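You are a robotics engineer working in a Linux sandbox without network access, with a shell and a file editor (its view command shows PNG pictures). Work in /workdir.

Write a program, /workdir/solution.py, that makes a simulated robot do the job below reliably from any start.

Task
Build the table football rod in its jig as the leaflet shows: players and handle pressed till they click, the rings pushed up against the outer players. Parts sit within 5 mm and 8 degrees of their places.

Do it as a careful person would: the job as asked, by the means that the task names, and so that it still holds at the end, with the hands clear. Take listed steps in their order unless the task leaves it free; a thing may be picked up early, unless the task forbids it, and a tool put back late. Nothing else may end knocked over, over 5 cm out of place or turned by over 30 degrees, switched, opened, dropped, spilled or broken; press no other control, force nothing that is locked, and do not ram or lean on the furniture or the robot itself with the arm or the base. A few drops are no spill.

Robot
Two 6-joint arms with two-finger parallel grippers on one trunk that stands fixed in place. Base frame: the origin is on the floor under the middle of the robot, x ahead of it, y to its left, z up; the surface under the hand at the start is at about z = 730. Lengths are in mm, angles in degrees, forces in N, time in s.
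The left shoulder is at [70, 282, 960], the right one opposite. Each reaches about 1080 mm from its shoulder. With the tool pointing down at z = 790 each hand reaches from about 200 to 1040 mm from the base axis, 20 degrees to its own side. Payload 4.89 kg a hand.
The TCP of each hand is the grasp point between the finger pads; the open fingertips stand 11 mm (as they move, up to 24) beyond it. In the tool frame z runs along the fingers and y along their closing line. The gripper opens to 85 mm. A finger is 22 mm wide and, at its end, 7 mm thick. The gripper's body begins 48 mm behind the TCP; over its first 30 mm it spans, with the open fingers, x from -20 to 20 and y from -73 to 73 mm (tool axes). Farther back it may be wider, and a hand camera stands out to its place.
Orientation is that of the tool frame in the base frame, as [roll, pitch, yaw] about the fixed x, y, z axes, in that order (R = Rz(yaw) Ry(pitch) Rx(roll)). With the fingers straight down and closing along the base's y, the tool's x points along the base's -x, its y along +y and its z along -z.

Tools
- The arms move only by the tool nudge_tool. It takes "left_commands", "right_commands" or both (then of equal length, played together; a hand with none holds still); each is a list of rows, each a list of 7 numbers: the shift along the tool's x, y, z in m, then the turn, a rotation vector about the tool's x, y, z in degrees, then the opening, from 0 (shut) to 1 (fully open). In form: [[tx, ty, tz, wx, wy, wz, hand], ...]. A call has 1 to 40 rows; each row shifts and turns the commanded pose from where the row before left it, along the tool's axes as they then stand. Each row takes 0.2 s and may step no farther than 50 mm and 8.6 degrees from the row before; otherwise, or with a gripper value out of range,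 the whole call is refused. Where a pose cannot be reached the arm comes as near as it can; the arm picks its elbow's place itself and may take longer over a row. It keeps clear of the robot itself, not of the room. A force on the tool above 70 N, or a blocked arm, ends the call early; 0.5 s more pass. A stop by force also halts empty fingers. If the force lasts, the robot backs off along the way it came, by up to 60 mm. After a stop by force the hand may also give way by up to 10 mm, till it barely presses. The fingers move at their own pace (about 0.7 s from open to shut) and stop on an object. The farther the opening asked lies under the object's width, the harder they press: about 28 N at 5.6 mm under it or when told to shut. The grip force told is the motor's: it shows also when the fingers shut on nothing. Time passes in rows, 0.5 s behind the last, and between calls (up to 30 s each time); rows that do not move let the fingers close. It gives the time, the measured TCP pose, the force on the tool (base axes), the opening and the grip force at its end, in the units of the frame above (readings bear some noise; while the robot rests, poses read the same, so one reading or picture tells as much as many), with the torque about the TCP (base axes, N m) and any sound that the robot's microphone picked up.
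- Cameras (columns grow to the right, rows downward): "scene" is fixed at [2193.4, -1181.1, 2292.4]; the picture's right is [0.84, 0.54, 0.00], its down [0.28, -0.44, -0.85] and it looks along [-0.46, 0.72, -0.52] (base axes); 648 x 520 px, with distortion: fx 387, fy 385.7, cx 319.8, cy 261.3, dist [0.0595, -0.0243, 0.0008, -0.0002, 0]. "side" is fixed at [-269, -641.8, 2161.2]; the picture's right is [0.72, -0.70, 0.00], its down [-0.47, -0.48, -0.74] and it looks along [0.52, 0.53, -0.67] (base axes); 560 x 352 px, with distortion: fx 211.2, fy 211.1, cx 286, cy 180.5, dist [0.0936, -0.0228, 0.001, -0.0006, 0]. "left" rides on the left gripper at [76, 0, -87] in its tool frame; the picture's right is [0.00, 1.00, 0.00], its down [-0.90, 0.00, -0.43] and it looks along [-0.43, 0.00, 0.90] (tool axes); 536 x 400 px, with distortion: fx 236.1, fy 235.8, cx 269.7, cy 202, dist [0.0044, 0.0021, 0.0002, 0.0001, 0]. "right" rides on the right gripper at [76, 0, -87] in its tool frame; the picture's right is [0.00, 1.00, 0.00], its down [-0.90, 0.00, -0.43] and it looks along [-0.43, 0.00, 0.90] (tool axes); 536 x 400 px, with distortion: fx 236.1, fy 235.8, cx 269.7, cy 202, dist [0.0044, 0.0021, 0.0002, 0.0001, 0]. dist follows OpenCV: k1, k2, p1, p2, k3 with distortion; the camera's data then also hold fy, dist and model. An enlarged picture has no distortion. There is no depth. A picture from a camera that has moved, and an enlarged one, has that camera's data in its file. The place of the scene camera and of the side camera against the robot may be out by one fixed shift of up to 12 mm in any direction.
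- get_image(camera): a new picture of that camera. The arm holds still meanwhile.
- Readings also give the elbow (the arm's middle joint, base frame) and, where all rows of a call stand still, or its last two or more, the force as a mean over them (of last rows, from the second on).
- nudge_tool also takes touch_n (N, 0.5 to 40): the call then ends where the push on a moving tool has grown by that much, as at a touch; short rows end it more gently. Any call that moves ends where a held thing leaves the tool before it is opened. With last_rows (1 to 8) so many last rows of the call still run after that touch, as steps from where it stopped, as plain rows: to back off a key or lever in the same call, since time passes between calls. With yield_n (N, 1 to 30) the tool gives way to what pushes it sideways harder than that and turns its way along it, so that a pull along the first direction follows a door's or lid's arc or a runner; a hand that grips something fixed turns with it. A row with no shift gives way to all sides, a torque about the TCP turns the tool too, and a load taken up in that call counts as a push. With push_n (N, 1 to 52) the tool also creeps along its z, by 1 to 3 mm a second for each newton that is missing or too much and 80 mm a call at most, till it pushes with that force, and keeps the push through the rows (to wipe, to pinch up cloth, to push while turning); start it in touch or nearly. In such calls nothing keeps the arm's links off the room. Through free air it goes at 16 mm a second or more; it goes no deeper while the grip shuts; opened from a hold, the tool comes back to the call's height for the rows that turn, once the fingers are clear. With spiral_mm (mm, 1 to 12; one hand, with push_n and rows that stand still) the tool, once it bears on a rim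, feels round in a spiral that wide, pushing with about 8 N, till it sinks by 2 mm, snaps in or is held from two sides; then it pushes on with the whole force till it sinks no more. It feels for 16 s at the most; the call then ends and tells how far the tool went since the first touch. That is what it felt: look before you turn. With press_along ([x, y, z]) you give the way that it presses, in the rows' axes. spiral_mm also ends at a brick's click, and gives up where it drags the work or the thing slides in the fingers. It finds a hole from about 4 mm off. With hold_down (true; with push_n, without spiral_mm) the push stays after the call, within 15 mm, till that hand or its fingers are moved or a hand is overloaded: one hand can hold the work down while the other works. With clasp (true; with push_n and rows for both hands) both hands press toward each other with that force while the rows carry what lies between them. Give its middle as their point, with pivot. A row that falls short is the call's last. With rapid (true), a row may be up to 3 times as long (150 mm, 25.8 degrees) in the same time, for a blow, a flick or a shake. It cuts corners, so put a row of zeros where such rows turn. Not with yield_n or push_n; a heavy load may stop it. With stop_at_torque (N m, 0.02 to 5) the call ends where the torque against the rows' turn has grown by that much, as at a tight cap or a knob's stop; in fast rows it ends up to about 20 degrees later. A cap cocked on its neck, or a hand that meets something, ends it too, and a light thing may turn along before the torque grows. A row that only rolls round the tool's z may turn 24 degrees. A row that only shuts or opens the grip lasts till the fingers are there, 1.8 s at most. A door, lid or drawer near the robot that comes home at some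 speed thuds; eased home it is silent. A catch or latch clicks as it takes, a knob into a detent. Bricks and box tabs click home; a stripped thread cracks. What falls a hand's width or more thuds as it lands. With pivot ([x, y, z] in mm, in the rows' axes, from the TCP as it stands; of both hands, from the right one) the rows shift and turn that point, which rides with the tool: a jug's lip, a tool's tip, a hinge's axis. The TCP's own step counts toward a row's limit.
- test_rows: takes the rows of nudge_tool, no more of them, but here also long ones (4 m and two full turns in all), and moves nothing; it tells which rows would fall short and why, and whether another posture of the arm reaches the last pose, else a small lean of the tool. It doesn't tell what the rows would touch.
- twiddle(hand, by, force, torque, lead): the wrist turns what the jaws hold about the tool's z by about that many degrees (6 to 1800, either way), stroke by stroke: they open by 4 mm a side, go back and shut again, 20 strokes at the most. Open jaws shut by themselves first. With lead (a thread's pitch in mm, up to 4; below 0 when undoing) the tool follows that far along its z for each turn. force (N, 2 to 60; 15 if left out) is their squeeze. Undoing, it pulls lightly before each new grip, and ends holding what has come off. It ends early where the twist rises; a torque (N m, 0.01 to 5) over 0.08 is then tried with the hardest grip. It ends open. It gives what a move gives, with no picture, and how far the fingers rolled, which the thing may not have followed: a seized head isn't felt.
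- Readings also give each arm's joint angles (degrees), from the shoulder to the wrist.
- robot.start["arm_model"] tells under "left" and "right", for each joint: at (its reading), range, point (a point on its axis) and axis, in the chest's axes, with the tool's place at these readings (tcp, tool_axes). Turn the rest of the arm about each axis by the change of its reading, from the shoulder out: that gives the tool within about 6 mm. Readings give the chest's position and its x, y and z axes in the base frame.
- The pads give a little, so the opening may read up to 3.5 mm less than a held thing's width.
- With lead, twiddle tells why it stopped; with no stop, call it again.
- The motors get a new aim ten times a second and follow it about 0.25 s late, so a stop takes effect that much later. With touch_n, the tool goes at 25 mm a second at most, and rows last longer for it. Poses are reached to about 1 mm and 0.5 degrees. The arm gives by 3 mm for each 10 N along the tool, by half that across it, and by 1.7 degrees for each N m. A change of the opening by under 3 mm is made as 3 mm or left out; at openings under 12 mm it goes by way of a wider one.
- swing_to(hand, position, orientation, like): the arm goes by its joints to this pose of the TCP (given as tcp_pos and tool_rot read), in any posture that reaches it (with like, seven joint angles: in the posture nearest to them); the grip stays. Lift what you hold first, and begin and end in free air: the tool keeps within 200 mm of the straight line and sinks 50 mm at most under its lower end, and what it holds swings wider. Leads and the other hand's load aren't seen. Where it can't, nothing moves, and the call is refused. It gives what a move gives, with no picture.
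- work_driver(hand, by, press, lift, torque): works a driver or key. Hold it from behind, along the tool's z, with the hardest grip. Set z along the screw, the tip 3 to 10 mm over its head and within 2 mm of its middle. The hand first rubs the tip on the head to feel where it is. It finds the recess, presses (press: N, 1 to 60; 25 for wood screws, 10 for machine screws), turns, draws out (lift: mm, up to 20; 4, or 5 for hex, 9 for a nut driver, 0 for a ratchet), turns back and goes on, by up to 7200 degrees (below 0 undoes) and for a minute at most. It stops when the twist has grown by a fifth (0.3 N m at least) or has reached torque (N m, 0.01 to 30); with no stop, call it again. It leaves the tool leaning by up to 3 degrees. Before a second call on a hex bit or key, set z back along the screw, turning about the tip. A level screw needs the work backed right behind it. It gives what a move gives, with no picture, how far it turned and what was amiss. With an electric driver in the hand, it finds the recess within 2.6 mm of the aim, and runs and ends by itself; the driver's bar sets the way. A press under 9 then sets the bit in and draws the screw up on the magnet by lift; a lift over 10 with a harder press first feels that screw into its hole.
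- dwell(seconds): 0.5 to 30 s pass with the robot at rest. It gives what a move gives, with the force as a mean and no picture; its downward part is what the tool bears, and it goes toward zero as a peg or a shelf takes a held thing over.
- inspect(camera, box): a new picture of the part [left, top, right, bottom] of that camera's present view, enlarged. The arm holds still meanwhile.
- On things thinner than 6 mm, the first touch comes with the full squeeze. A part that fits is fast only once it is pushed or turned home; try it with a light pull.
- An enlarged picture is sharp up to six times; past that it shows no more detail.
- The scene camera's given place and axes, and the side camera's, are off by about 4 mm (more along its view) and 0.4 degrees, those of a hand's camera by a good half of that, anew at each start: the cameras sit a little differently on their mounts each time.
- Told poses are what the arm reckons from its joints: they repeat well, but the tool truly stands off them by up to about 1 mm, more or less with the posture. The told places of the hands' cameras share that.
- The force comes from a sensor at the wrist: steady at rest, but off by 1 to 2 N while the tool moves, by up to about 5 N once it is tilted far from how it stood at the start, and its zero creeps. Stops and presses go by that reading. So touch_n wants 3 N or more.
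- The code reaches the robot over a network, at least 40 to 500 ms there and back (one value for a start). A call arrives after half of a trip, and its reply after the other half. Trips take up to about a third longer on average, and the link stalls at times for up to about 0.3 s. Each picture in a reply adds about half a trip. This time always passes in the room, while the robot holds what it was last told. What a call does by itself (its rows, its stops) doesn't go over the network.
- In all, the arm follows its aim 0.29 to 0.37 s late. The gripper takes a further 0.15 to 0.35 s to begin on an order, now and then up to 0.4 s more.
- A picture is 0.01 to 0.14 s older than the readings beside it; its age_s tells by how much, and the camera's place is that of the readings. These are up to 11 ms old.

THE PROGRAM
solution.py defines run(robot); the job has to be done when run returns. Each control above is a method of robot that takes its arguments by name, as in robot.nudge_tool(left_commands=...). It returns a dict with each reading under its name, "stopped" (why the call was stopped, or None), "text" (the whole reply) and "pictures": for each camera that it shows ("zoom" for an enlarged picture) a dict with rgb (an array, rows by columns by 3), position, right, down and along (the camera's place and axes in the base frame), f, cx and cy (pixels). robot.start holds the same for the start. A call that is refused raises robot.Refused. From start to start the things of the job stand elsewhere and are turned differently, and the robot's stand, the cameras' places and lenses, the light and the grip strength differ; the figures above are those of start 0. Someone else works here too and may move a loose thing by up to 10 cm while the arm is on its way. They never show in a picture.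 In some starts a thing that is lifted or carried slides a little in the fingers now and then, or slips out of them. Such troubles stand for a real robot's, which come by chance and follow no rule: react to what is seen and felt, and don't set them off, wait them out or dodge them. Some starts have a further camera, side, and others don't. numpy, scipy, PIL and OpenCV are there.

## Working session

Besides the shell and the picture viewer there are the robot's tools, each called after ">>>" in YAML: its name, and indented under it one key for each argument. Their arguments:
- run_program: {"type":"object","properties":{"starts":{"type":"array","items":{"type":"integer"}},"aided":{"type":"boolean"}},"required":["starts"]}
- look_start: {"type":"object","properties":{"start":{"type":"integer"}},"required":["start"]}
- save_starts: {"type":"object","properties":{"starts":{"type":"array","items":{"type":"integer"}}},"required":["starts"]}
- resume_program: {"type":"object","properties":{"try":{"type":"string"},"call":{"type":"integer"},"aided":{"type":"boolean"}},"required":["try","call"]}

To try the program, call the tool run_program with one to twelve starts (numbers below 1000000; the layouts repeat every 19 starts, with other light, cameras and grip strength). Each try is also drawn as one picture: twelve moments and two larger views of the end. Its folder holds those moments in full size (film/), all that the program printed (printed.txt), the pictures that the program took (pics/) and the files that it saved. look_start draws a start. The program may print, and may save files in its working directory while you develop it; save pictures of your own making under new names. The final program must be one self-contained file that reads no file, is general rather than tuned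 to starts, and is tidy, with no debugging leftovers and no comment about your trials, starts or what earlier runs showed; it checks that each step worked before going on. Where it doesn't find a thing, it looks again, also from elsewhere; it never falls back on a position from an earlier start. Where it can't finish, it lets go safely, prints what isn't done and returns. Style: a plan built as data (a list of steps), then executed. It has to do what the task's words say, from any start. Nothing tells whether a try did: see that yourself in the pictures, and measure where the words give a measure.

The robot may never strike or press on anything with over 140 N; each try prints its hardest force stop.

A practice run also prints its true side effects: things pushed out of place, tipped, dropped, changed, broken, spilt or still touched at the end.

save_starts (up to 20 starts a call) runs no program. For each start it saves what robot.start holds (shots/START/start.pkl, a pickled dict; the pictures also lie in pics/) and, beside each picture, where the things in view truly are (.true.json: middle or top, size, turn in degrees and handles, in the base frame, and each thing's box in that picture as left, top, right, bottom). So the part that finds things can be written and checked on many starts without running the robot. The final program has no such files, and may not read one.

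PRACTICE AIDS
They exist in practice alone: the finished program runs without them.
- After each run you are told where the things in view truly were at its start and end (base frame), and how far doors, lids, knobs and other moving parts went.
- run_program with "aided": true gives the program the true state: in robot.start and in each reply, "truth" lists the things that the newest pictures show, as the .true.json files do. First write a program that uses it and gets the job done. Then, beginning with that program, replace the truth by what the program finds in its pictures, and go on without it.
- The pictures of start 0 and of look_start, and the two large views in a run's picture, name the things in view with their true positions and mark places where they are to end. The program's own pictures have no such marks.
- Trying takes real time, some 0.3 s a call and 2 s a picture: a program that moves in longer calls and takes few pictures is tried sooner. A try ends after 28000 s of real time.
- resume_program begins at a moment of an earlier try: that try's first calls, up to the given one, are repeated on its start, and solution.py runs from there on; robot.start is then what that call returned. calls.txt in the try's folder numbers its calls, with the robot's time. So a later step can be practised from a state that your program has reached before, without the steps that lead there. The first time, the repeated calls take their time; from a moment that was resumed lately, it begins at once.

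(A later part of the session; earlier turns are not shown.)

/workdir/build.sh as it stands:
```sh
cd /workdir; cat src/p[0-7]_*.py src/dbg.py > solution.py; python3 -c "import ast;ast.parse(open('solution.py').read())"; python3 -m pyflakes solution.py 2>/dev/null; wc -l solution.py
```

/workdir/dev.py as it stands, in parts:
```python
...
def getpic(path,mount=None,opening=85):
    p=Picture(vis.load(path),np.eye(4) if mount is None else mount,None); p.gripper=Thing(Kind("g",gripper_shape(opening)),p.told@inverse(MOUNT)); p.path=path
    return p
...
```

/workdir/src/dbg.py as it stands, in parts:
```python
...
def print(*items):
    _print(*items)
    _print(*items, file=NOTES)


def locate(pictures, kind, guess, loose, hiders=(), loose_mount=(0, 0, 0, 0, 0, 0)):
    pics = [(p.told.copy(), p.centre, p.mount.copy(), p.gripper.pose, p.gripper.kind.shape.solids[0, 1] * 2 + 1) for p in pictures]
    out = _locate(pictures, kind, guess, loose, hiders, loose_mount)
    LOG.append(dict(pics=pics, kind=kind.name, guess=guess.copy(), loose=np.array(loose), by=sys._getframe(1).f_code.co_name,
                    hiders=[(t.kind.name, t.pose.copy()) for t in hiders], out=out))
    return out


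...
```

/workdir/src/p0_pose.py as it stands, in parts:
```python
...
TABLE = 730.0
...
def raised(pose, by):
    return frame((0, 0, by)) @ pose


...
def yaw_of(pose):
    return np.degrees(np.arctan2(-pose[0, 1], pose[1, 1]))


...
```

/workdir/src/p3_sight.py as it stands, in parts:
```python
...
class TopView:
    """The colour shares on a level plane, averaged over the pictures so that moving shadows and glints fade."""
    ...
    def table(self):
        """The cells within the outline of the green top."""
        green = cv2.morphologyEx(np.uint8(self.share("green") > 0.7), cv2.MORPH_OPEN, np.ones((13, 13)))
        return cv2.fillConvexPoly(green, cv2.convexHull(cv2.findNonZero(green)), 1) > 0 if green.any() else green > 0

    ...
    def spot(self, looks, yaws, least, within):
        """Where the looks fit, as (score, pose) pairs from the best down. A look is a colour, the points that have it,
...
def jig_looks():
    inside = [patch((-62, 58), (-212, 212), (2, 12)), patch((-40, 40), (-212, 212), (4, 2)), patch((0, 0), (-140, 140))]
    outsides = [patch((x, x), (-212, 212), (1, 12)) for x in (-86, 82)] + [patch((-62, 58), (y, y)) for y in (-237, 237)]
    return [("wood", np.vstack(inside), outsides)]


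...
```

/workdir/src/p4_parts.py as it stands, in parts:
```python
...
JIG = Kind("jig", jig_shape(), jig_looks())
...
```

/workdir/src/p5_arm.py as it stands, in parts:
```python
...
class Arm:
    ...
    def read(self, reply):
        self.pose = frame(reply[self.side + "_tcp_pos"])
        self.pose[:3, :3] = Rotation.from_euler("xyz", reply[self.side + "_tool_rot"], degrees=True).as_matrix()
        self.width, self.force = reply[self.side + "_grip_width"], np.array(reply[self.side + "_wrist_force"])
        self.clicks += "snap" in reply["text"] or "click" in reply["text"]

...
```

```bash
cd /workdir && cat src/p6_job.py
```

```text
# ------------------------------------------------------------------ the job

ALOFT, HIGH = TABLE + 104, TABLE + 310    # for carrying, and for looking over the table
LANE = 120.0                              # up to this x of the jig the hand can turn clear of the leaflet
VIEWS = ({"right": ((450, -520), (730, -520), (730, -130), (450, -130)), "left": ((730, 260), (450, 260))},
         {"right": ((420, -330), (600, -600), (760, -330), (600, -60)), "left": ((600, 400), (760, 90), (420, 90))})
JIG_VIEWS = (((10, 0, 160), 0, 0), ((0, 40, 150), 90, 0), ((0, 0, 110), 0, 35), ((0, -40, 150), -90, 0))
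SEARCH = ((0, 0), (0, 0), (1, 0), (-1, 0), (0, 1), (0, -1), (1, 1), (-1, -1), (-1, 1), (1, -1), (0, 2), (0, -2))
SURE = 0.5                                # the support from which a match counts


def aloft(pose):
    return raised(pose, max(0, ALOFT - pose[2, 3]))


def grip_pose(grip, yaw=0, tilt=0):
    """The tool in a part's axes."""
    x, z, width = grip
    return tool_pose((x, 0, z + 11 * abs(np.sin(np.radians(tilt)))), yaw, tilt) @ frame((0, 0, -fingertip(width)))


class Job:
    def __init__(self, robot):
        self.arms = {side: Arm(robot, side) for side in ("left", "right")}
        self.out = list(self.arms.values())    # the arms that are not parked
        self.fixed, self.built, self.loose = [], [], []
        self.surveys, self.ground, self.taken_from = 0, None, None

    # ---------------------------------------------------------- getting about

    def in_lane(self, pose):
        return frame((min(0, self.fixed[0].pose[0, 3] + LANE - pose[0, 3]), 0, 0)) @ pose if self.fixed else pose

    def route(self, start, goal):
        up, over = aloft(start), aloft(goal)
        if distance(up, over) < 50 and np.linalg.norm(turn_of(inverse(up) @ over)) < 20:
            return [up, over, goal]
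        return [up, self.in_lane(up), self.in_lane(over), over, goal]

    def park(self, arm):
        if arm in self.out:
            up = aloft(arm.pose) if self.fixed else raised(arm.pose, max(0, HIGH - arm.pose[2, 3]))
            arm.go(up, self.in_lane(up), tool_pose((400, 560 * arm.outward, HIGH), 0, 15), within=8)
            self.out.remove(arm)

    def make_way(self, arm):
        for other in self.arms.values():
            if other is not arm:
                self.park(other)

    def bring_out(self, arm):
        self.make_way(arm)
        self.out = [arm]

    def travel(self, arm, goal, within=1.3):
        self.bring_out(arm)
        arm.go(*self.route(arm.pose, goal), within=within)

    def nearest_arms(self, *poses):
        return sorted(self.arms.values(), key=lambda arm: max(map(arm.reach, poses)) - 60 * (arm in self.out))

    # ---------------------------------------------------------- looking

    def look_over_table(self):
        pictures = {}
        for side, views in VIEWS[self.surveys % len(VIEWS)].items():
            arm = self.arms[side]
            self.park(arm)
            self.bring_out(arm)
            arm.opening = 85
            for x, y in views:
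                arm.go(tool_pose((x, y, HIGH), 0, 15), within=8)
                pictures.setdefault(side, []).append(arm.look())
        self.surveys += 1
        return pictures

    def find_jig(self, pictures):
        view = TopView(pictures["left"] + pictures["right"], TABLE + 14)
        spots = view.spot(JIG.looks, np.arange(-30, 31, 2), 0.5, view.table())[:4]
        matches = [locate(pictures["right"], JIG, raised(spot, -14), (5, 5, 0, 0, 0, 1)) for _, spot in spots]
        if not matches:
            raise Trouble("the jig is not to be seen")
        return max(matches, key=lambda match: match[1])[0]

    def calibrate(self, arm, jig):
        """Finds the jig and the camera's mount together, from views with the tool turned different ways."""
        pictures = []
        for (x, y, z), yaw, tilt in JIG_VIEWS:
            self.travel(arm, jig @ tool_pose((x, y + 100 * arm.outward, z), yaw, tilt), within=8)
            pictures.append(arm.look())
        matches = []
        for shift in product((0, -5, 5), (0, -6, 6), (0,)):
            arm.mount[:] = np.eye(4)
            match = locate(pictures, JIG, jig @ frame(shift), (2.5, 2.5, 2.5, 0.1, 0.1, 0.5), (), (2.5, 2.5, 2.5, 0.4, 0.4, 0.4))
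            matches.append((*match, arm.mount.copy()))
        jig, _, arm.mount[:] = max(matches, key=lambda match: match[1])
        board = jig @ frame((0, 95 * arm.outward, 0)) @ grip_pose((15, BOARD, 0))
        arm.opening = 0
        self.travel(arm, raised(board, 14))
        if not arm.feel(raised(board, -6), 4):
            raise Trouble("the jig is not to be felt")
        note("felt", arm.pose[2, 3] - board[2, 3])
        jig = raised(jig, arm.pose[2, 3] - board[2, 3])
        for _ in range(2):
            jig, support = locate(pictures, JIG, jig, (1, 1, 0, 0.05, 0.05, 0.2), loose_mount=(1, 1, 1, 0.15, 0.15, 0.15))
        note("calibrate", arm.side, jig, support, arm.mount)
        if support < SURE:
            arm.mount[:] = np.eye(4)
            raise Trouble("the jig is not made out")
        arm.jig = jig
        return pictures

    def survey(self, *_):
        """Finds the loose parts, and the first time the jig and the leaflet."""
        by_side = self.look_over_table()
        pictures = by_side["left"] + by_side["right"]
        if not all(arm.jig is not None for arm in self.arms.values()):
            self.fixed = [Thing(JIG, self.find_jig(by_side))]
            for arm in self.arms.values():
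                pictures += self.calibrate(arm, self.fixed[0].pose)
                self.fixed[0].pose = arm.jig
        table = self.fixed[0].pose[2, 3]
        self.ground = TopView(pictures, table)
        within = self.ground.table()
        if missing(LEAFLET, self.fixed):
            spots = self.ground.spot(LEAFLET.looks, np.arange(-20, 21), 0.77, within)
            self.fixed += [Thing(LEAFLET, pose) for _, pose in spots[:1]]
        self.loose = find_parts(pictures, table, within, self.fixed + self.built)
        note("survey", *[item for thing in self.fixed + self.loose for item in ("\n   ", thing.kind.name, thing.pose)])

    def hiders(self, arm, but=None):
        return [thing for thing in self.fixed[:1] + self.built + arm.held() if thing is not but]

    def find_load(self, arm, pictures):
        """Measures how the load sits in the fingers."""
        kind, pose = arm.load.kind, arm.pose @ arm.load.pose
        pitch = 1 if kind is ROD else 2
        tight = np.array([1.5, 0.6, 0.5 if kind.radius else 0.3, 0, 0.2 * pitch, 0.2 * pitch])
        matches = [locate(pictures, kind, pose, tight * wider, self.built) for wider in (1, (4, 1, 14, 0, 12, 1))]
        pose, support = matches[1] if matches[1][1] > matches[0][1] + 0.08 else matches[0]
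        note("load", kind.name, inverse(arm.pose @ arm.load.pose) @ pose, matches[0][1], "wide", inverse(arm.pose @ arm.load.pose) @ matches[1][0], matches[1][1])
        if support > 0.35:
            arm.load.pose = inverse(arm.pose) @ pose

    # ---------------------------------------------------------- taking and leaving

    def clear_grasps(self, thing, place, obstacles):
        """The ways to take a thing that touch nothing else, the plainest first: the tool's pose, the hold, the width."""
        kind = thing.kind
        ends = sorted((0, 180), key=lambda end: -(thing.pose @ level((0, 0, 0), end))[:3, 0] @ place[:3, 0])
        leans = (12, 0, -12) if kind is ROD else (0, 15, -15) if kind.radius else (0,)
        body = carry(thing.pose, kind.shape.edges[:, :3])
        if blocked(body + (0, 0, 6), body + (0, 0, 90), [t for t in obstacles if t.kind is not JIG]).any():
            return
        for tilt, lean, grip, end, flip in product((0, 15, -12, 30), leans, kind.grips, ends if kind in RINGS else (0,),
                                                   (0, 180) if kind in (BACK, FRONT, ROD) else (0,)):
            hold = grip_pose(grip, flip, tilt)
            tool, points = thing.pose @ level((0, 0, 0), end) @ frame(turn=(lean, 0, 0)) @ hold, hand_points(grip[2] + 10)
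            down, up, back = (carry(pose, points) for pose in (tool, aloft(tool), self.in_lane(aloft(tool))))
            if not blocked(down, up, obstacles).any() and not blocked(up, back, obstacles).any():
                yield tool, inverse(hold), grip[2]

    def plan_grasp(self, thing, place):
        """The arm, tool pose, hold and width with which the thing can be brought to its place, or None."""
        others = [other for other in self.fixed + self.built + self.loose if other is not thing]
        target = self.fixed[0].pose @ place
        for tool, hold, width in islice(self.clear_grasps(thing, target, others), 12):
            goals = [target @ frame((x, 0, 0)) @ inverse(hold) for x in ((0,) if thing.kind.length > 100 else (70, 0))]
            for arm in self.nearest_arms(tool, *goals):
                if max(map(arm.reach, [tool, *goals])) < 1000:
                    self.make_way(arm)
                    if arm.can_reach([*self.route(arm.pose, tool), *self.route(tool, goals[0]), *goals[1:]]):
                        return arm, tool, hold, width
        return None

    def take(self, thing, place):
        """Picks a thing up after a look from above and a close one. Gives the arm, or None if it isn't there."""
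        kind, pictures = thing.kind, []
        for height, loose in ((80, (5, 5, 2, 0, 0, 5)), (32, (2, 2, 1.5, 0, 0, 2)), (0, None)):
            plan = self.plan_grasp(thing, place)
            if not plan:
                raise Trouble(f"the {kind.name} lies where no hand can take it")
            arm, tool, hold, width = plan
            arm.opening = width + 10
            if height or distance(arm.pose, raised(tool, 32)) > 8:
                self.travel(arm, raised(tool, height or 32))
            if height:
                picture = arm.look(thing.pose[:3, 3], 100 if kind.length > 50 else 50)
                loose = np.array(loose) * (1, 1, 1, 0, 0, 0.15 if kind is ROD else 1)
                if kind in SHELLS and abs(thing.pose[2, 3] - arm.jig[2, 3]) < 5:
                    thing.pose[2, 3], loose[2] = arm.jig[2, 3], 0.1
                pose, support = locate([picture], kind, thing.pose, loose, self.hiders(arm))
                note("look", kind.name, inverse(thing.pose) @ pose, support)
                if support < SURE:
                    return None
                thing.pose = pose
        arm.go(raised(tool, 30))
        if arm.feel(tool, 6, step=5) and distance(arm.pose, tool) > 3:
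            raise Trouble(f"the fingers met something above the {kind.name}")
        arm.grasp(Thing(kind, inverse(arm.pose) @ tool @ hold), width)
        arm.load.pose = frame((arm.load.pose[0, 3] - hold[0, 3], 0, arm.load.pose[2, 3] - hold[2, 3])) @ hold
        self.loose.remove(thing)
        self.taken_from = arm.pose @ arm.load.pose
        note("grasp", arm.side, arm.pose, arm.width, "at", thing.pose)
        return arm

    def fetch(self, kind, place):
        """Picks up the leftmost loose part of a kind, looking over the table again where it isn't found."""
        for _ in range(2):
            things = sorted((thing for thing in self.loose if thing.kind is kind), key=lambda thing: -thing.pose[1, 3])
            arm = things and self.take(things[0], place)
            if arm:
                return arm
            self.survey()
        raise Trouble(f"no {kind.name} is to be found")

    def put_down(self, arm, pose):
        kind, tool = arm.load.kind, pose @ inverse(arm.load.pose)
        self.travel(arm, raised(tool, 20))
        arm.feel(raised(tool, -4), 4)
        self.loose.append(arm.held()[0])
        arm.release()

    def confirm(self, arm, kind, pose, loose):
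        """Lifts the open hand and finds the part that it has left."""
        arm.go(raised(arm.pose, 45))
        found, support = locate([arm.look()], kind, pose, loose, self.hiders(arm))
        note("confirm", kind.name, inverse(pose) @ found, support)
        if support < 0.4:
            raise Trouble(f"the {kind.name} is not where it was left")
        return Thing(kind, found)

    def built_at(self, kinds, place):
        pose = self.fixed[0].pose @ place
        return min((thing for thing in self.built if thing.kind in kinds), key=lambda thing: distance(thing.pose, pose))

    # ---------------------------------------------------------- the steps

    def clear_way(self, kind, place):
        """Moves aside the front shells that could not be taken from under the part once it lies in its place."""
        jig = self.fixed[0].pose
        for thing in [thing for thing in self.loose if thing.kind is FRONT]:
            obstacles = [Thing(kind, jig @ place), *(t for t in self.fixed + self.built + self.loose if t is not thing)]
            if any(self.clear_grasps(thing, jig, obstacles)):
                continue
            shifts = sorted(product(range(-240, 241, 30), repeat=2), key=np.linalg.norm)
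            for pose in (frame((*shift, 0)) @ thing.pose for shift in shifts):
                points = carry(pose, np.c_[patch((-85, 85), (-45, 45), (12, 8)), np.zeros(96)])
                own = blocked(points + (0, 0, 30), points, [thing])
                if (self.ground.at("green", points[~own]) > 0.5).mean() > 0.93 and pose[0, 3] < jig[0, 3] + LANE \
                        and not blocked(points + (0, 0, 60), points, obstacles).any() \
                        and self.plan_grasp(thing, inverse(jig) @ pose):
                    arm = self.take(thing, inverse(jig) @ pose)
                    if not arm:
                        raise Trouble("a front shell is not where it was")
                    self.put_down(arm, pose)
                    break

    def lay(self, kind, place):
        """Lowers a shell or the rod into its place, trying a little to each side till it sinks in."""
        arm = self.fetch(kind, place)
        for dx, dy in SEARCH:
            target = arm.jig @ place
            aside = -np.copysign(42, place[1, 3]) * (kind is FRONT)
            self.travel(arm, target @ frame((0, aside, 24)) @ inverse(arm.load.pose))
            pictures = [arm.look(), arm.look(carry(target, (-15, aside / 2, 10)), 80)]
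            self.find_load(arm, pictures)
            if kind is FRONT:
                back = self.built_at([BACK], place)
                found, support = locate(pictures, BACK, raised(target, PEDESTAL - AXIS), (1, 0.8, 0.3, 0, 0, 0.5),
                                        self.hiders(arm, but=back))
                found = raised(found, AXIS - PEDESTAL)
            else:
                found, support = locate(pictures, JIG, arm.jig, (0.5, 0.5, 0.2, 0, 0, 0.05), self.hiders(arm)[1:])
                found = found @ place
            note("target", inverse(target) @ found, support)
            target = found if support > 0.4 else target
            tool = target @ frame((dy, dx, 0) if kind is ROD else (dx, dy, 0)) @ inverse(arm.load.pose)
            arm.go(raised(tool, 24), raised(tool, 16))
            note("  near", inverse(raised(tool, 16)) @ arm.pose)
            arm.go(raised(tool, 9))
            note("  near", inverse(raised(tool, 9)) @ arm.pose)
            arm.feel(raised(tool, -3), 4)
            note("seat", inverse(tool) @ arm.pose, arm.force)
            if arm.pose[2, 3] - tool[2, 3] < 2:
                break
        else:
            raise Trouble(f"the {kind.name} does not sink into its place")
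        arm.release()
        thing = self.confirm(arm, kind, target, (1.5, 1.5, 1.5, 0, *((0.15, 0.15) if kind is ROD else (1.5, 1))))
        miss = inverse(target) @ thing.pose
        if np.linalg.norm(miss[:3, 3]) > 3 or np.linalg.norm(turn_of(miss)) > 2.5:
            self.loose.append(thing)
            raise Trouble(f"the {kind.name} lies askew")
        self.built.append(thing)

    def press(self, kind, place):
        """Presses a front shell down with the shut fingers till it clicks."""
        arm = self.nearest_arms(self.fixed[0].pose @ place)[0]
        tool = arm.jig @ place @ grip_pose((13, 14, 0))
        self.travel(arm, raised(tool, 20))
        arm.grip(0)
        if not arm.feel(raised(tool, -4), 4, step=3):
            raise Trouble(f"the {kind.name} is not there to be pressed")
        height = arm.pose[2, 3] - tool[2, 3]
        clicked = height < 2.5 and arm.press(-arm.jig[:3, 2])
        note("press", height, clicked, arm.pose[2, 3] - tool[2, 3])
        arm.go(raised(tool, 20))
        if not clicked:
            raise Trouble(f"the {kind.name} did not click")

    def thread(self, kind, place):
        """Slips a ring or the handle over the rod's end and slides it up to what is there."""
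        arm = self.fetch(kind, place)
        rod = self.built_at([ROD], ROD_PLACE)
        to_end = level((0, 0, 0), yaw_of(place) - yaw_of(ROD_PLACE)) @ frame((ROD.length / 2 + kind.length / 2, 0, 0))
        entry = arm.jig @ ROD_PLACE @ to_end

        def tool(depth, dy=0, dz=0):
            return entry @ frame((-depth, dy, dz)) @ inverse(arm.load.pose)

        def close_look():
            picture = arm.look(carry(entry, (5 - kind.length / 2 * (kind is not HANDLE) - 35 * (kind is HANDLE), 0, 0)), 48)
            self.find_load(arm, [picture])
            return picture

        self.travel(arm, tool(-12))
        for dy, dz in SEARCH:
            found, support = locate([close_look()], ROD, arm.jig @ ROD_PLACE, (2, 0.8, 0.2, 0, 0, 0), self.hiders(arm, but=rod))
            note("rod", inverse(arm.jig @ ROD_PLACE) @ found, support)
            entry = found @ to_end
            arm.go(tool(-4, dy, dz))
            before = arm.force
            touched = arm.feel(tool(12, dy, dz), 6, step=2)
            note("enter", dy, dz, touched, inverse(tool(0)) @ arm.pose, arm.force - before)
            if kind.squeeze:
                close_look()
            depth = -(inverse(entry) @ arm.held()[0].pose)[0, 3]
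            if depth > 7:
                break
            arm.go(frame(entry[:3, 0] * (depth + 12)) @ arm.aim)
        else:
            raise Trouble(f"the {kind.name} does not go onto the rod")
        thing, hold, arm.load = arm.held()[0], arm.load.pose, None
        self.built.append(thing)
        home = frame(entry[:3, 0] * ((inverse(thing.pose) @ arm.jig @ place)[0, 3] - 2)) @ arm.aim
        for _ in range(3):
            touched = arm.feel(home, 6, step=4)
            note("slide", touched, inverse(home) @ arm.pose, arm.force - before)
            if distance(arm.pose, home) < 5:
                break
        thing.pose = arm.pose @ hold
        arm.release()
        self.gap(arm, thing, place)

    def gap(self, arm, thing, place):
        """How far a part on the rod stands out beyond its place, reckoned from the outer player."""
        kind, nest = thing.kind, level((0, np.copysign(NESTS[0], place[1, 3]), AXIS))
        self.travel(arm, raised(thing.pose @ grip_pose(kind.grips[0]), 45))
        picture = arm.look()
        pose, support = locate([picture], kind, thing.pose, (4, 0.8, 0.5, 0, 0, 0.5), self.hiders(arm, but=thing))
        if support < 0.35:
            raise Trouble(f"the {kind.name} is not made out on the rod")
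        thing.pose = pose
        player, sure = locate([picture], FRONT, arm.jig @ nest, (1, 1, 0.3, 0, 0, 0.5),
                              self.hiders(arm, but=self.built_at([FRONT], nest)))
        jig = frame(player[:3, 3] - (arm.jig @ nest)[:3, 3]) @ arm.jig if sure > SURE else arm.jig
        note("gap", kind.name, inverse(jig @ place) @ pose, support, sure)
        return (inverse(jig @ place) @ pose)[0, 3]

    def push_up(self, kind, place):
        """Pushes the outermost ring till the rings lie against the player, or the handle till it clicks."""
        thing = self.built_at([kind], place)
        arm = self.nearest_arms(thing.pose)[0]
        behind = {BUFFER: (30, -6, 19), HANDLE: (66, -6, 0)}.get(kind)
        arm.opening = behind[2] if behind else kind.grips[0][2] + 10
        gap = self.gap(arm, thing, place)
        if gap < 1.2 and kind is not HANDLE:
            return
        axis = arm.jig @ place @ frame(((inverse(arm.jig @ place) @ thing.pose) @ (0, 0, 0, 1))[:3])
        tool, inward = axis @ grip_pose(behind or kind.grips[0]), -axis[:3, 0]
        arm.go(raised(tool, 40))
        if arm.feel(tool, 6, step=5) and distance(arm.pose, tool) > 3:
            raise Trouble(f"the fingers met something above the {kind.name}")
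        if not behind:
            arm.grip(0)
        arm.feel(frame(inward * (gap + (8 if behind else 3))) @ tool, 6)
        note("pushed", inverse(tool) @ arm.pose)
        clicked = kind is HANDLE and arm.press(inward)
        note("pressed", inverse(tool) @ arm.pose)
        thing.pose = frame(inward * gap) @ thing.pose
        if behind:
            arm.go(frame(-3 * inward) @ arm.aim)
        else:
            arm.release()
        if kind is HANDLE and not clicked:
            raise Trouble("the handle did not click")
        if abs(self.gap(arm, thing, place)) > (4 if kind is HANDLE else 2):
            raise Trouble(f"the {kind.name} is not yet home")

    def recover(self):
        """Puts back what is held and lifts the hands."""
        for arm in self.arms.values():
            if arm.load:
                self.put_down(arm, self.taken_from)
            arm.go(aloft(arm.pose), within=8)
```

```bash
cd /workdir && cat src/p7_plan.py src/dbg.py && ls && cat rp.py res.py
```

```text
# ------------------------------------------------------------------ the plan

@dataclass
class Step:
    text: str
    action: object
    kind: Kind = None
    place: np.ndarray = None    # in the jig's axes


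def on_rod(y):
    """The place of a ring or the handle; its x points away from the middle."""
    return level((GROOVE, y, AXIS), np.copysign(90, y))


PLAYERS = tuple(zip(("left", "middle", "right"), NESTS))
PLAN = [
    Step("find the jig and the parts", Job.survey),
    *(Step(f"lay the {name} back shell", Job.lay, BACK, level((0, y, PEDESTAL))) for name, y in PLAYERS),
    Step("make room for the rod", Job.clear_way, ROD, ROD_PLACE),
    Step("lay the rod", Job.lay, ROD, ROD_PLACE),
    *(Step(f"{verb} the {name} front shell", action, FRONT, level((0, y, AXIS)))
      for name, y in PLAYERS for verb, action in (("lay", Job.lay), ("press", Job.press))),
    Step("thread the left spacer", Job.thread, SPACER, on_rod(213)),
    Step("thread the left buffer", Job.thread, BUFFER, on_rod(233)),
    Step("thread the right spacer", Job.thread, SPACER, on_rod(-213)),
    Step("thread the right buffer", Job.thread, BUFFER, on_rod(-233)),
    Step("thread the bearing", Job.thread, BEARING, on_rod(-257)),
    Step("put the handle on", Job.thread, HANDLE, on_rod(-335)),
    Step("press the handle home", Job.push_up, HANDLE, on_rod(-335)),
    Step("push the right rings up", Job.push_up, BEARING, on_rod(-257)),
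    Step("push the left rings up", Job.push_up, BUFFER, on_rod(233)),
]
ATTEMPTS = 2


def carry_out(job, step, troubles):
    """Does one step, recovering and trying again where something goes wrong."""
    for attempt in range(ATTEMPTS):
        try:
            if attempt:
                job.recover()
            note("STEP", step.text)
            step.action(job, step.kind, step.place)
            return True
        except troubles as trouble:
            print(f"Trouble in '{step.text}': {trouble}")
    return False


def run(robot):
    job, troubles, steps = Job(robot), (Trouble, robot.Refused), list(PLAN)
    while steps and carry_out(job, steps[0], troubles):
        steps.pop(0)
    try:
        job.recover()
        for arm in job.arms.values():
            job.park(arm)
    except troubles as trouble:
        print(f"Trouble in clearing the hands: {trouble}")
    print("Not done: " + "; ".join(step.text for step in steps) if steps else "The rod is built.")


import pickle, time, sys, base64, zlib
LOG, STATES, NOTES = [], {}, open("notes.txt", "w", buffering=1)
RESUME = None
_locate, _run, _carry_out, _print = locate, run, carry_out, print


def note(*items):
    def show(v):
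        if isinstance(v, np.ndarray) and v.shape == (4, 4):
            return "(%.1f %.1f %.1f | %.1f %.1f %.1f)" % (*v[:3, 3], *turn_of(v))
        if isinstance(v, np.ndarray):
            return "[" + " ".join("%.1f" % x for x in v) + "]"
        return "%.2f" % v if isinstance(v, (float, np.floating)) else str(v)
    _print(*map(show, items), file=NOTES)


def print(*items):
    _print(*items)
    _print(*items, file=NOTES)


def locate(pictures, kind, guess, loose, hiders=(), loose_mount=(0, 0, 0, 0, 0, 0)):
    pics = [(p.told.copy(), p.centre, p.mount.copy(), p.gripper.pose, p.gripper.kind.shape.solids[0, 1] * 2 + 1) for p in pictures]
    out = _locate(pictures, kind, guess, loose, hiders, loose_mount)
    LOG.append(dict(pics=pics, kind=kind.name, guess=guess.copy(), loose=np.array(loose), by=sys._getframe(1).f_code.co_name,
                    hiders=[(t.kind.name, t.pose.copy()) for t in hiders], out=out))
    return out


def carry_out(job, step, troubles):
    spy = job.arms["left"].robot
    dump = lambda things: [(t.kind.name, t.pose.copy()) for t in things]
    STATES[step.text] = dict(call=spy.n, fixed=dump(job.fixed), built=dump(job.built), loose=dump(job.loose), surveys=job.surveys,
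                             out=[a.side for a in job.out],
                             arms={s: dict(jig=a.jig, mount=a.mount.copy(), opening=a.opening, aim=a.aim, pose=a.pose) for s, a in job.arms.items()})
    note("AT call", spy.n, "cpu", time.process_time())
    return _carry_out(job, step, troubles)


class Spy:
    def __init__(self, robot):
        self._r, self.start, self.Refused, self.known, self.n, self.last = robot, robot.start, robot.Refused, [], 0, None
        self.see(robot.start, True)

    def see(self, reply, quiet=False):
        self.truth = reply.get("truth") or []
        for t in self.truth:
            c = np.array(t["centre"])
            if not any(n == t["name"] and np.abs(c - k).max() < 3 for n, k in self.known):
                self.known.append((t["name"], c))
                if not quiet and "nozzle" not in t["name"]:
                    note("      TRUE", t["name"], t["centre"], t["yaw"], t["tilt"], t["foot_top_z"])

    def __getattr__(self, name):
        def call(**k):
            self.n += 1
            reply = getattr(self._r, name)(**k)
            if name in ("get_image", "inspect"):
                self.see(reply)
            elif name == "nudge_tool":
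                self.last, text = reply, reply["text"]
                if "heard" in text or (reply["stopped"] and "as much as was asked" not in str(reply["stopped"])):
                    note("      CALL", self.n, reply.get("clock"), str(reply["stopped"])[:100], text[text.find("heard"):][:40].split("\n")[0] if "heard" in text else "")
            return reply
        return call


def resumed_job(spy):
    state, start = pickle.loads(zlib.decompress(base64.b64decode(RESUME)))
    kinds = {k.name: k for k in (JIG, LEAFLET, BACK, FRONT, ROD, SPACER, BUFFER, BEARING, HANDLE)}
    spy.start, spy.n = start, state["call"]
    job = Job(spy)
    for name in ("fixed", "built", "loose"):
        setattr(job, name, [Thing(kinds[k], p) for k, p in state[name]])
    job.surveys, job.out = state["surveys"], [job.arms[s] for s in state["out"]]
    for s, a in job.arms.items():
        d = state["arms"][s]
        a.jig, a.opening, a.aim, a.pose = d["jig"], d["opening"], d["aim"], d["pose"]
        a.mount[:] = d["mount"]
    return job, state["step"]


def run(robot):
    global Job, PLAN
    spy = Spy(robot)
    STATES["start"] = {k: v for k, v in robot.start.items() if k != "pictures"}
    if not RESUME:
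        STATES["start"]["pictures"] = {s: {**robot.start["pictures"][s], "rgb": np.zeros_like(robot.start["pictures"][s]["rgb"])} for s in ("left", "right")}
    try:
        if RESUME:
            job, text = resumed_job(spy)
            STATES["start"] = spy.start
            if "experiment" in globals():
                return experiment(job, spy)
            Job = lambda robot: job
            PLAN = PLAN[[s.text for s in PLAN].index(text):]
        _run(spy)
    finally:
        pickle.dump(LOG, open("log.pkl", "wb"))
        pickle.dump(STATES, open("states.pkl", "wb"))
build.sh
bundle.py
cal.pkl
coldev.py
core.py
dev.py
dimfit.py
exp1.py
fit3.pkl
fit3.py
fit4.pkl
fit4.py
fit5.py
fit6.py
fitjig.py
fitparts.py
fitparts2.py
fitshell.py
jigpar.pkl
lay.py
lib0.py
lib1.py
mapdev.py
mont.py
pics
res.py
rp.py
runs
shots
solution.py
src
stage1.py
start0
t1.py
t2.py
t3.py
t4.py
t5.py
t6.py
t7.py
v
vis.py
from dev import *
import pickle
KINDS={k.name:k for k in (JIG,LEAFLET,BACK,FRONT,ROD,SPACER,BUFFER,BEARING,HANDLE)}
class Run:
    def __init__(s,name):
        s.dir=glob.glob(f'runs/{name}*')[0]; s.log=pickle.load(open(s.dir+'/log.pkl','rb'))
        s.files=[(f,json.load(open(f))) for f in sorted(glob.glob(s.dir+'/pics/*.json')) if 'true' not in f]
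    def pic(s,rec):
        told,centre,mount,tool,w=rec
        c=[f for f,j in s.files if np.abs(np.array(j['position'])-told[:3,3]).max()<.01 and abs(j['cx']-centre[0])<.01 and abs(j['cy']-centre[1])<.01]
        p=Picture(vis.load(c[-1].replace('.json','.png')),mount.copy(),Thing(Kind('g',gripper_shape(w)),tool)); p.path=c[-1]; return p
    def args(s,i):
        e=s.log[i]; return [s.pic(r) for r in e['pics']],KINDS[e['kind']],e['guess'],e['loose'],[Thing(KINDS[k],T) for k,T in e['hiders']]
    def list(s,by=None):
        for i,e in enumerate(s.log):
            if e['by'] not in ('recognise','<genexpr>','find_jig','calibrate') and (by is None or e['by'] in by): print(i,e['by'],e['kind'],os.path.basename(s.pic(e['pics'][0]).path),six(inverse(e['guess'])@e['out'][0]),round(e['out'][1],2))
    def show(s,i,scale=1.5,more=()):
        pics,kind,guess,loose,hid=s.args(i); p=pics[0]
        im=cv2.resize((255*(p.rgb/255.)**.7).astype(np.uint8),None,fx=scale,fy=scale,interpolation=cv2.INTER_CUBIC)
        for j,col in zip((i,*more),((0,255,255),(255,255,0),(255,0,255))):
            _,kind,_,_,hid=s.args(j)
            a,b=p.visible_edges(Thing(kind,s.log[j]['out'][0]),hid)
            for u,v in zip(p.project(a*.8+b*.2),p.project(a*.2+b*.8)):
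                f=lambda q: tuple(int(round(c*16)) for c in ((q+.5)*scale-.5))
                cv2.line(im,f(u),f(v),col,1,cv2.LINE_AA,4)
        return im
"""python3 res.py RUN 'step text' [exp.py]: builds a solution.py that resumes at that step"""
import sys,glob,pickle,base64,zlib,subprocess
subprocess.run('bash build.sh',shell=True)
d=glob.glob(f'runs/{sys.argv[1]}*')[0]; S=pickle.load(open(d+'/states.pkl','rb'))
k=[k for k in S if sys.argv[2] in k][0]; st=dict(S[k],step=k)
with open('solution.py','a') as f:
    f.write('\nRESUME = %r\n'%base64.b64encode(zlib.compress(pickle.dumps((st,S['start'])))).decode())
    if len(sys.argv)>3: f.write(open(sys.argv[3]).read())
print(d,k,'call',st['call'])
```

```bash
cd /workdir && cat dev.py && cat vis.py | head -60 && ls runs && ls runs/029*/ && head -30 runs/029*/calls.txt
```

```text
import glob,json,os,re,time,sys
import vis
for f in sorted(glob.glob('/workdir/src/p[0-4]_*.py')): exec(compile(open(f).read(),f,'exec'))
np.set_printoptions(suppress=True,precision=2,linewidth=200)
MOUNT=np.eye(4); MOUNT[:3,:3]=Rotation.from_matrix(np.array([[0,1,0],[-.9028,0,-.4301],[-.4301,0,.9028]]).T).as_matrix(); MOUNT[:3,3]=[75.5,0,-87.1]
def getpic(path,mount=None,opening=85):
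    p=Picture(vis.load(path),np.eye(4) if mount is None else mount,None); p.gripper=Thing(Kind("g",gripper_shape(opening)),p.told@inverse(MOUNT)); p.path=path
    return p
def survey(n):
    fs=sorted(f for f in glob.glob(f'runs/018_start{n}/pics/0*.png') if not f.split('/')[-1].startswith('000'))
    M={'left':np.eye(4),'right':np.eye(4)}
    P=[getpic(f,M['left' if 'left' in f else 'right']) for f in fs]
    return [P[i] for i in (0,1,2,3,8,9)],P[4:8],P[10:14],json.load(open(f'runs/018_start{n}/truth.json'))
def draw(p,bodies,scale=1.5,gamma=.7):
    im=cv2.resize((255*(p.rgb/255.)**gamma).astype(np.uint8),None,fx=scale,fy=scale,interpolation=cv2.INTER_CUBIC)
    for k,t in enumerate(bodies):
        a,b=p.visible_edges(t,bodies[:k]+bodies[k+1:])
        for u,v in zip(p.project(a*.8+b*.2),p.project(a*.2+b*.8)):
            f=lambda q: tuple(int(round(c*16)) for c in ((q+.5)*scale-.5))
            cv2.line(im,f(u),f(v),(0,255,255),1,cv2.LINE_AA,4)
    return im
def six(T): return np.r_[T[:3,3],turn_of(T)]
import numpy as np, json, cv2
from PIL import Image
def load(path):
    c=json.load(open(path.replace('.png','.json')))
    c={k:(np.array(v,float) if isinstance(v,list) else v) for k,v in c.items()}
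    c['rgb']=np.array(Image.open(path).convert('RGB'))
    return c
def proj(c,P):
    d=np.asarray(P,float)-c['position']
    z=d@c['along']; x=d@c['right']/z; y=d@c['down']/z
    if 'dist' in c:
        k1,k2,p1,p2,k3=c['dist']; r2=x*x+y*y; k=1+k1*r2+k2*r2*r2+k3*r2**3
        x,y=x*k+2*p1*x*y+p2*(r2+2*x*x), y*k+p1*(r2+2*y*y)+2*p2*x*y
    return np.stack([c['cx']+c['f']*x,c['cy']+c.get('fy',c['f'])*y],-1)
def ortho(c,o,a,b,ar,br,res,grid=10):
    """plane through o with axes a (image right), b (image up)"""
    A=np.arange(ar[0],ar[1],res); Bv=np.arange(br[1],br[0],-res)
    P=np.array(o,float)+A[None,:,None]*np.array(a,float)+Bv[:,None,None]*np.array(b,float)
    uv=proj(c,P).astype(np.float32)
    im=cv2.remap(c['rgb'],uv[...,0],uv[...,1],cv2.INTER_CUBIC)
    im=(255*(im/255.)**0.7).astype(np.uint8)
    if grid:
        ov=im.copy()
        for x in np.arange(np.ceil(ar[0]/grid)*grid,ar[1],grid):
            u=int(round((x-ar[0])/res)); cv2.line(ov,(u,0),(u,im.shape[0]),(0,255,255),1); 
        for y in np.arange(np.ceil(br[0]/grid)*grid,br[1],grid):
            v=int(round((br[1]-y)/res)); cv2.line(ov,(0,v),(im.shape[1],v),(0,255,255),1)
        im=cv2.addWeighted(im,.75,ov,.25,0)
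        for x in np.arange(np.ceil(ar[0]/grid)*grid,ar[1],grid):
            u=int(round((x-ar[0])/res)); cv2.putText(im,str(int(x)),(u+1,10),0,.33,(255,255,0),1)
        for y in np.arange(np.ceil(br[0]/grid)*grid,br[1],grid):
            v=int(round((br[1]-y)/res)); cv2.putText(im,str(int(y)),(0,v-1),0,.33,(255,255,0),1)
    return im
def save(p,ims,cols=1):
    h=max(i.shape[0] for i in ims); w=max(i.shape[1] for i in ims)
    W=np.zeros((h*((len(ims)+cols-1)//cols),w*cols,3),np.uint8)
    for k,i in enumerate(ims):
        if i.ndim==2: i=np.stack([i]*3,-1)
        W[k//cols*h:k//cols*h+i.shape[0],k%cols*w:k%cols*w+i.shape[1]]=i
    Image.fromarray(W).save(p)
002_start1
003_start1
004_start1
005_start1
006_start1
007_start1
008_start1
009_start1
010_start1
011_start1
012_start1
013_start1
014_start1
015_start1
016_start1
017_start1
018_start0
018_start1
018_start2
018_start3
018_start4
018_start5
018_start6
018_start7
018_start8
018_start9
019_start1
020_start1
021_start0
021_start2
021_start3
021_start6
022_start4
022_start5
022_start7
023_start5
024_start5
025_start5
026_start10
026_start11
026_start12
026_start13
026_start8
026_start9
027_start11
027_start14
027_start15
027_start16
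027_start17
027_start18
027_start19
027_start20
027_start21
027_start3
028_start12
029_start21
calls.txt
film
film.png
printed.txt
solution.py
1 3.2 s nudge_tool
2 5.9 s nudge_tool
3 7.1 s nudge_tool
4 7.2 s get_image
5 10.3 s nudge_tool
6 10.4 s get_image
7 13.2 s nudge_tool
8 13.3 s get_image
9 16.4 s nudge_tool
10 16.5 s get_image
11 19.7 s nudge_tool
12 22.6 s nudge_tool
13 22.7 s get_image
14 25.0 s nudge_tool
15 25.1 s get_image
16 30.9 s nudge_tool
17 30.9 s get_image
18 35.2 s nudge_tool
19 35.3 s get_image
20 38.1 s nudge_tool
21 39.0 s nudge_tool
22 40.0 s nudge_tool
```

```bash
cd /workdir && ls runs/027_start21 runs/027_start21/pics | head -50; du -sh runs; df -h /workdir | tail -1; ls runs/027_start16; tail -5 runs/027_start16/calls.txt; cat runs/027_start16/printed.txt | tail; cat runs/027_start16/notes.txt | tail -20
```

```text
runs/027_start21:
calls.txt
film
film.png
log.pkl
notes.txt
pics
printed.txt
solution.py
states.pkl

runs/027_start21/pics:
000_left.json
000_left.png
000_right.json
000_right.png
000_scene.json
000_scene.png
000_side.json
000_side.png
005_right.json
005_right.png
007_right.json
007_right.png
010_right.json
010_right.png
012_right.json
012_right.png
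016_left.json
016_left.png
019_left.json
019_left.png
022_left.json
022_left.png
024_left.json
024_left.png
034_right.json
034_right.png
037_right.json
037_right.png
039_right.json
039_right.png
042_right.json
042_right.png
046_left.json
046_left.png
048_left.json
048_left.png
050_left.json
050_left.png
1.1G	runs
/dev/vda        252G  2.6G   79G   4% /
calls.txt
film
film.png
notes.txt
pics
printed.txt
solution.py
45 121.4 s test_rows
46 122.4 s nudge_tool
47 124.8 s nudge_tool
48 126.3 s nudge_tool
49 129.4 s nudge_tool
survey 
    jig (505.4 10.5 730.3 | 0.0 0.1 -0.0) 
    rod (681.7 -29.8 758.4 | -0.0 -0.0 -90.1) 
    back shell (438.8 406.4 730.4 | 0.0 0.0 -49.4) 
    front shell (371.1 84.9 729.3 | 0.0 0.0 142.5) 
    front shell (441.7 300.0 729.9 | -0.0 -0.0 -178.7) 
    back shell (383.5 -165.9 729.9 | 0.0 0.0 122.9) 
    back shell (420.6 -321.7 730.2 | 0.0 0.0 153.0) 
    front shell (484.0 -515.0 730.8 | 0.0 0.0 53.3) 
    bearing (622.4 56.1 753.1 | 0.0 0.0 89.5) 
    buffer (623.1 -23.2 749.7 | 0.0 0.0 90.1) 
    buffer (622.8 -88.8 750.1 | 0.0 0.0 89.0) 
    spacer (621.4 199.8 750.0 | 0.0 0.0 90.0) 
    spacer (621.2 124.9 750.3 | 0.0 0.0 89.7) 
    handle (621.9 -203.3 751.1 | 0.0 0.0 -89.9)
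AT call 36 cpu 36.07
STEP lay the left back shell
look back shell (0.0 0.2 0.0 | 0.0 0.0 -0.4) 0.92
look back shell (0.1 0.0 -0.0 | 0.0 0.0 0.0) 0.91
grasp left (429.4 418.0 756.8 | 75.9 162.8 -0.3) 28.00 at (439.1 406.4 729.9 | 0.0 0.0 -49.8)
```

```bash
cd /workdir && python3 - <<'E'
import re
s=open('src/p3_sight.py').read()
s=s.replace('''    return [("wood", np.vstack(inside), outsides)]
''','''    return [("wood", np.vstack(inside), outsides), ("green", np.vstack(outsides), [np.vstack(inside)])]
''')
open('src/p3_sight.py','w').write(s)
E
cat > t8.py <<'E'
from dev import *
seen=set()
for d in sorted(glob.glob('runs/02[1-7]_start*'))+sorted(glob.glob('runs/018*')):
    n=int(d.split('start')[1])
    fs=sorted(f for f in glob.glob(d+'/pics/0*.png') if not f.split('/')[-1].startswith('000'))
    if len(fs)<14 or 'right' not in fs[0] : continue
    if '018' in d: fs=[fs[i] for i in (0,1,2,3,8,9)]
    P=[getpic(f) for f in fs[:6]]
    view=TopView(P,TABLE+14)
    spots=view.spot(JIG.looks,np.arange(-30,31,2),0.3,view.table())[:4]
    out=[]
    for s,p in spots:
        m=locate(P[:4],JIG,raised(p,-14),(5,5,0,0,0,1))
        out.append('%.2f (%.0f %.0f %.0f) %.2f'%(s,m[0][0,3],m[0][1,3],yaw_of(m[0]),m[1]))
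    print(d,' | '.join(out),flush=True)
E
python3 t8.py
```

```text
runs/021_start0 0.95 (605 -40 0) 0.64 | 0.90 (943 22 -2) 0.31 | 0.73 (943 27 -2) 0.34 | 0.68 (940 7 -1) 0.21
runs/021_start2 0.95 (506 12 0) 0.46 | 0.59 (945 106 2) 0.38 | 0.46 (680 4 0) 0.21 | 0.45 (504 61 -1) 0.19
runs/021_start3 0.93 (553 7 0) 0.48 | 0.55 (918 -142 -23) 0.16 | 0.53 (893 -140 -7) 0.24 | 0.49 (892 -112 -6) 0.23
runs/021_start6 0.99 (404 -91 -0) 0.68 | 0.47 (576 -112 -2) 0.14 | 0.45 (580 -23 0) 0.15 | 0.44 (580 -153 0) 0.19
runs/022_start4 0.96 (608 -40 -0) 0.53 | 0.88 (974 -84 -1) 0.43 | 0.79 (943 -96 10) 0.15 | 0.76 (973 -172 -1) 0.31
runs/022_start5 0.98 (606 -94 0) 0.44 | 0.93 (968 -13 2) 0.32 | 0.79 (968 -28 2) 0.34 | 0.71 (937 -13 -1) 0.17
runs/022_start7 0.95 (453 7 -0) 0.66 | 0.48 (453 40 -0) 0.31 | 0.48 (453 -39 0) 0.27 | 0.43 (781 60 10) 0.19
runs/026_start10 0.98 (604 -91 -0) 0.72 | 0.97 (939 -62 1) 0.37 | 0.80 (940 -149 1) 0.33 | 0.76 (940 -176 1) 0.29
runs/026_start11 0.99 (505 2 -0) 0.35 | 0.47 (805 -109 -3) 0.27 | 0.42 (505 59 0) 0.21 | 0.42 (531 9 -11) 0.21
runs/026_start12 0.93 (558 -39 0) 0.44 | 0.53 (930 -123 -20) 0.12 | 0.48 (867 -137 6) 0.21 | 0.48 (905 -107 21) 0.16
runs/026_start13 0.98 (503 -42 -0) 0.62 | 0.53 (945 -131 -13) 0.21 | 0.44 (507 -3 -3) 0.19 | 0.43 (955 -153 -10) 0.17
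runs/026_start8 0.97 (553 -91 -0) 0.55 | 0.54 (901 -114 26) 0.17 | 0.48 (945 -130 -5) 0.19 | 0.48 (932 -105 25) 0.16
runs/026_start9 0.96 (457 9 0) 0.71 | 0.48 (456 -24 0) 0.36 | 0.46 (788 -69 -2) 0.21 | 0.42 (456 41 -0) 0.33
runs/027_start11 0.99 (506 3 0) 0.29 | 0.46 (812 -109 -5) 0.19 | 0.44 (505 36 -0) 0.22 | 0.42 (529 9 -12) 0.21
runs/027_start14 0.96 (502 -40 -0) 0.63 | 0.46 (502 -7 -0) 0.26 | 0.44 (853 26 -6) 0.17 | 0.42 (500 -85 3) 0.18
runs/027_start15 0.98 (454 -88 0) 0.62 | 0.45 (458 -50 -2) 0.21 | 0.44 (478 -86 -12) 0.22 | 0.41 (776 -141 3) 0.29
runs/027_start16 0.95 (503 8 0) 0.41 | 0.46 (501 44 -3) 0.18 | 0.44 (954 -128 -7) 0.24 | 0.44 (482 11 -9) 0.21
runs/027_start17 0.99 (948 -116 3) 0.35 | 0.95 (605 -41 -0) 0.72 | 0.88 (947 -99 3) 0.33 | 0.84 (950 -142 3) 0.39
runs/027_start18 0.97 (503 7 0) 0.43 | 0.46 (503 40 0) 0.26 | 0.45 (678 5 -0) 0.22 | 0.44 (502 -42 3) 0.17
runs/027_start19 0.96 (607 -41 -0) 0.65 | 0.95 (946 23 -2) 0.32 | 0.69 (921 3 7) 0.16 | 0.65 (935 -136 -5) 0.13
runs/027_start20 0.97 (451 -40 0) 0.68 | 0.44 (451 -77 0) 0.36 | 0.43 (456 -3 -2) 0.20 | 0.41 (420 -40 14) 0.19
runs/027_start21 0.97 (504 9 -0) 0.55 | 0.66 (937 103 0) 0.27 | 0.49 (502 68 -3) 0.16 | 0.48 (986 102 -3) 0.12
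runs/027_start3 0.93 (553 7 0) 0.46 | 0.54 (895 -126 -7) 0.27 | 0.54 (917 -143 -23) 0.15 | 0.49 (956 -128 17) 0.19
runs/018_start0 0.95 (605 -40 -0) 0.65 | 0.91 (943 22 -2) 0.33 | 0.67 (933 -138 -5) 0.10 | 0.64 (963 27 -14) 0.20
runs/018_start1 0.99 (453 -42 -0) 0.50 | 0.43 (453 -13 -0) 0.23 | 0.40 (437 -43 10) 0.20 | 0.39 (451 -85 2) 0.22
runs/018_start2 0.96 (506 12 0) 0.48 | 0.57 (948 106 3) 0.35 | 0.45 (680 4 0) 0.20 | 0.45 (505 -22 3) 0.22
runs/018_start3 0.93 (553 7 0) 0.49 | 0.56 (896 -119 -8) 0.28 | 0.54 (917 -143 -23) 0.17 | 0.50 (945 -130 17) 0.18
runs/018_start4 0.96 (609 -39 -0) 0.55 | 0.81 (945 -95 10) 0.17 | 0.74 (970 -130 -5) 0.30 | 0.74 (974 -172 -1) 0.32
runs/018_start5 0.98 (606 -94 0) 0.44 | 0.91 (968 -11 2) 0.36 | 0.82 (957 -35 6) 0.22 | 0.70 (935 -13 -1) 0.16
runs/018_start6 0.99 (404 -91 0) 0.71 | 0.46 (587 -98 0) 0.20 | 0.43 (404 -55 0) 0.31 | 0.43 (580 -153 0) 0.17
runs/018_start7 0.95 (453 7 -0) 0.61 | 0.48 (453 40 -0) 0.30 | 0.46 (453 -40 0) 0.28 | 0.43 (809 53 2) 0.18
runs/018_start8 0.97 (553 -92 0) 0.51 | 0.54 (893 -116 23) 0.17 | 0.50 (931 -111 28) 0.19 | 0.49 (906 -146 -22) 0.10
runs/018_start9 0.97 (456 8 0) 0.75 | 0.47 (455 -39 1) 0.25 | 0.47 (786 -72 -0) 0.22 | 0.42 (485 12 -8) 0.22
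```

```bash
cd /workdir && python3 - <<'E'
s=open('src/p3_sight.py').read()
s=s.replace('''    return [("wood", np.vstack(inside), outsides), ("green", np.vstack(outsides), [np.vstack(inside)])]
''','''    return [("wood", np.vstack(inside), outsides), *[("green", points, [np.vstack(inside)]) for points in outsides[:2]]]
''')
open('src/p3_sight.py','w').write(s)
E
sed -i 's/0.3,view.table())\[:4\]/0.3,view.table())[:3]/' t8.py; python3 t8.py
```

```text
runs/021_start0 0.95 (605 -40 0) 0.64 | 0.64 (605 -0 -0) 0.26 | 0.63 (605 -80 -0) 0.29
runs/021_start2 0.97 (506 12 0) 0.46 | 0.67 (505 43 -0) 0.23 | 0.66 (506 -36 1) 0.18
runs/021_start3 0.92 (553 7 0) 0.48 | 0.61 (552 52 0) 0.20 | 0.58 (553 -40 0) 0.21
runs/021_start6 0.99 (404 -91 -0) 0.68 | 0.67 (404 -55 0) 0.32 | 0.62 (404 -124 -0) 0.36
runs/022_start4 0.96 (608 -40 -0) 0.53 | 0.67 (974 -93 -1) 0.44 | 0.65 (609 2 -0) 0.28
runs/022_start5 0.98 (605 -89 0) 0.42 | 0.63 (605 -48 0) 0.28 | 0.62 (605 -135 -0) 0.29
runs/022_start7 0.97 (453 7 -0) 0.65 | 0.71 (453 40 -0) 0.31 | 0.70 (453 -39 0) 0.27
runs/026_start10 0.98 (604 -91 -0) 0.72 | 0.65 (939 -62 1) 0.37 | 0.62 (604 -59 -0) 0.38
runs/026_start11 0.99 (505 2 -0) 0.35 | 0.66 (505 36 -0) 0.24 | 0.64 (505 -30 0) 0.27
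runs/026_start12 0.91 (558 -39 0) 0.44 | 0.62 (558 -7 0) 0.20 | 0.60 (557 -83 0) 0.23
runs/026_start13 0.98 (503 -42 -0) 0.62 | 0.65 (503 -9 -0) 0.27 | 0.62 (502 -86 0) 0.23
runs/026_start8 0.98 (553 -91 -0) 0.55 | 0.65 (553 -59 -0) 0.28 | 0.59 (553 -132 -0) 0.27
runs/026_start9 0.98 (457 9 0) 0.72 | 0.71 (456 41 -0) 0.33 | 0.70 (456 -24 0) 0.36
runs/027_start11 0.99 (506 3 0) 0.29 | 0.68 (505 36 -0) 0.22 | 0.64 (505 -30 -0) 0.25
runs/027_start14 0.96 (502 -40 -0) 0.63 | 0.66 (503 6 -2) 0.17 | 0.60 (502 -85 -0) 0.25
runs/027_start15 0.99 (454 -88 0) 0.61 | 0.68 (454 -55 0) 0.30 | 0.64 (454 -128 0) 0.26
runs/027_start16 0.95 (503 9 0) 0.40 | 0.65 (503 38 0) 0.25 | 0.63 (503 -26 -0) 0.26
runs/027_start17 0.95 (605 -41 -0) 0.72 | 0.66 (950 -135 3) 0.40 | 0.65 (605 -85 -0) 0.34
runs/027_start18 0.98 (503 7 0) 0.43 | 0.66 (503 40 0) 0.25 | 0.64 (503 -28 0) 0.27
runs/027_start19 0.96 (607 -41 -0) 0.65 | 0.64 (607 -9 -0) 0.35 | 0.63 (946 23 -2) 0.32
runs/027_start20 0.98 (451 -40 0) 0.68 | 0.68 (451 -77 0) 0.36 | 0.66 (451 -7 0) 0.33
runs/027_start21 0.98 (504 9 -0) 0.55 | 0.67 (503 53 -0) 0.25 | 0.65 (504 -25 -0) 0.32
runs/027_start3 0.92 (553 7 0) 0.47 | 0.62 (552 53 0) 0.17 | 0.58 (553 -41 1) 0.19
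runs/018_start0 0.95 (605 -40 -0) 0.65 | 0.64 (605 -0 -0) 0.27 | 0.63 (605 -85 -0) 0.34
runs/018_start1 0.99 (453 -42 -0) 0.50 | 0.66 (453 -13 -0) 0.23 | 0.64 (452 -87 0) 0.21
runs/018_start2 0.97 (506 12 0) 0.48 | 0.66 (505 44 -0) 0.23 | 0.65 (505 -35 1) 0.20
runs/018_start3 0.92 (553 7 0) 0.49 | 0.62 (553 52 0) 0.19 | 0.58 (553 -26 0) 0.30
runs/018_start4 0.96 (609 -39 -0) 0.55 | 0.66 (975 -93 -1) 0.44 | 0.66 (609 1 -0) 0.27
runs/018_start5 0.98 (606 -89 0) 0.43 | 0.65 (606 -48 0) 0.26 | 0.62 (605 -132 -0) 0.26
runs/018_start6 0.99 (404 -91 0) 0.71 | 0.67 (404 -55 0) 0.31 | 0.62 (404 -124 0) 0.35
runs/018_start7 0.97 (453 7 -0) 0.61 | 0.71 (453 40 -0) 0.30 | 0.69 (453 -40 0) 0.28
runs/018_start8 0.98 (553 -92 0) 0.51 | 0.65 (553 -59 -0) 0.28 | 0.59 (553 -133 -0) 0.26
runs/018_start9 0.98 (456 8 0) 0.75 | 0.70 (456 41 -0) 0.33 | 0.69 (456 -25 0) 0.37
```

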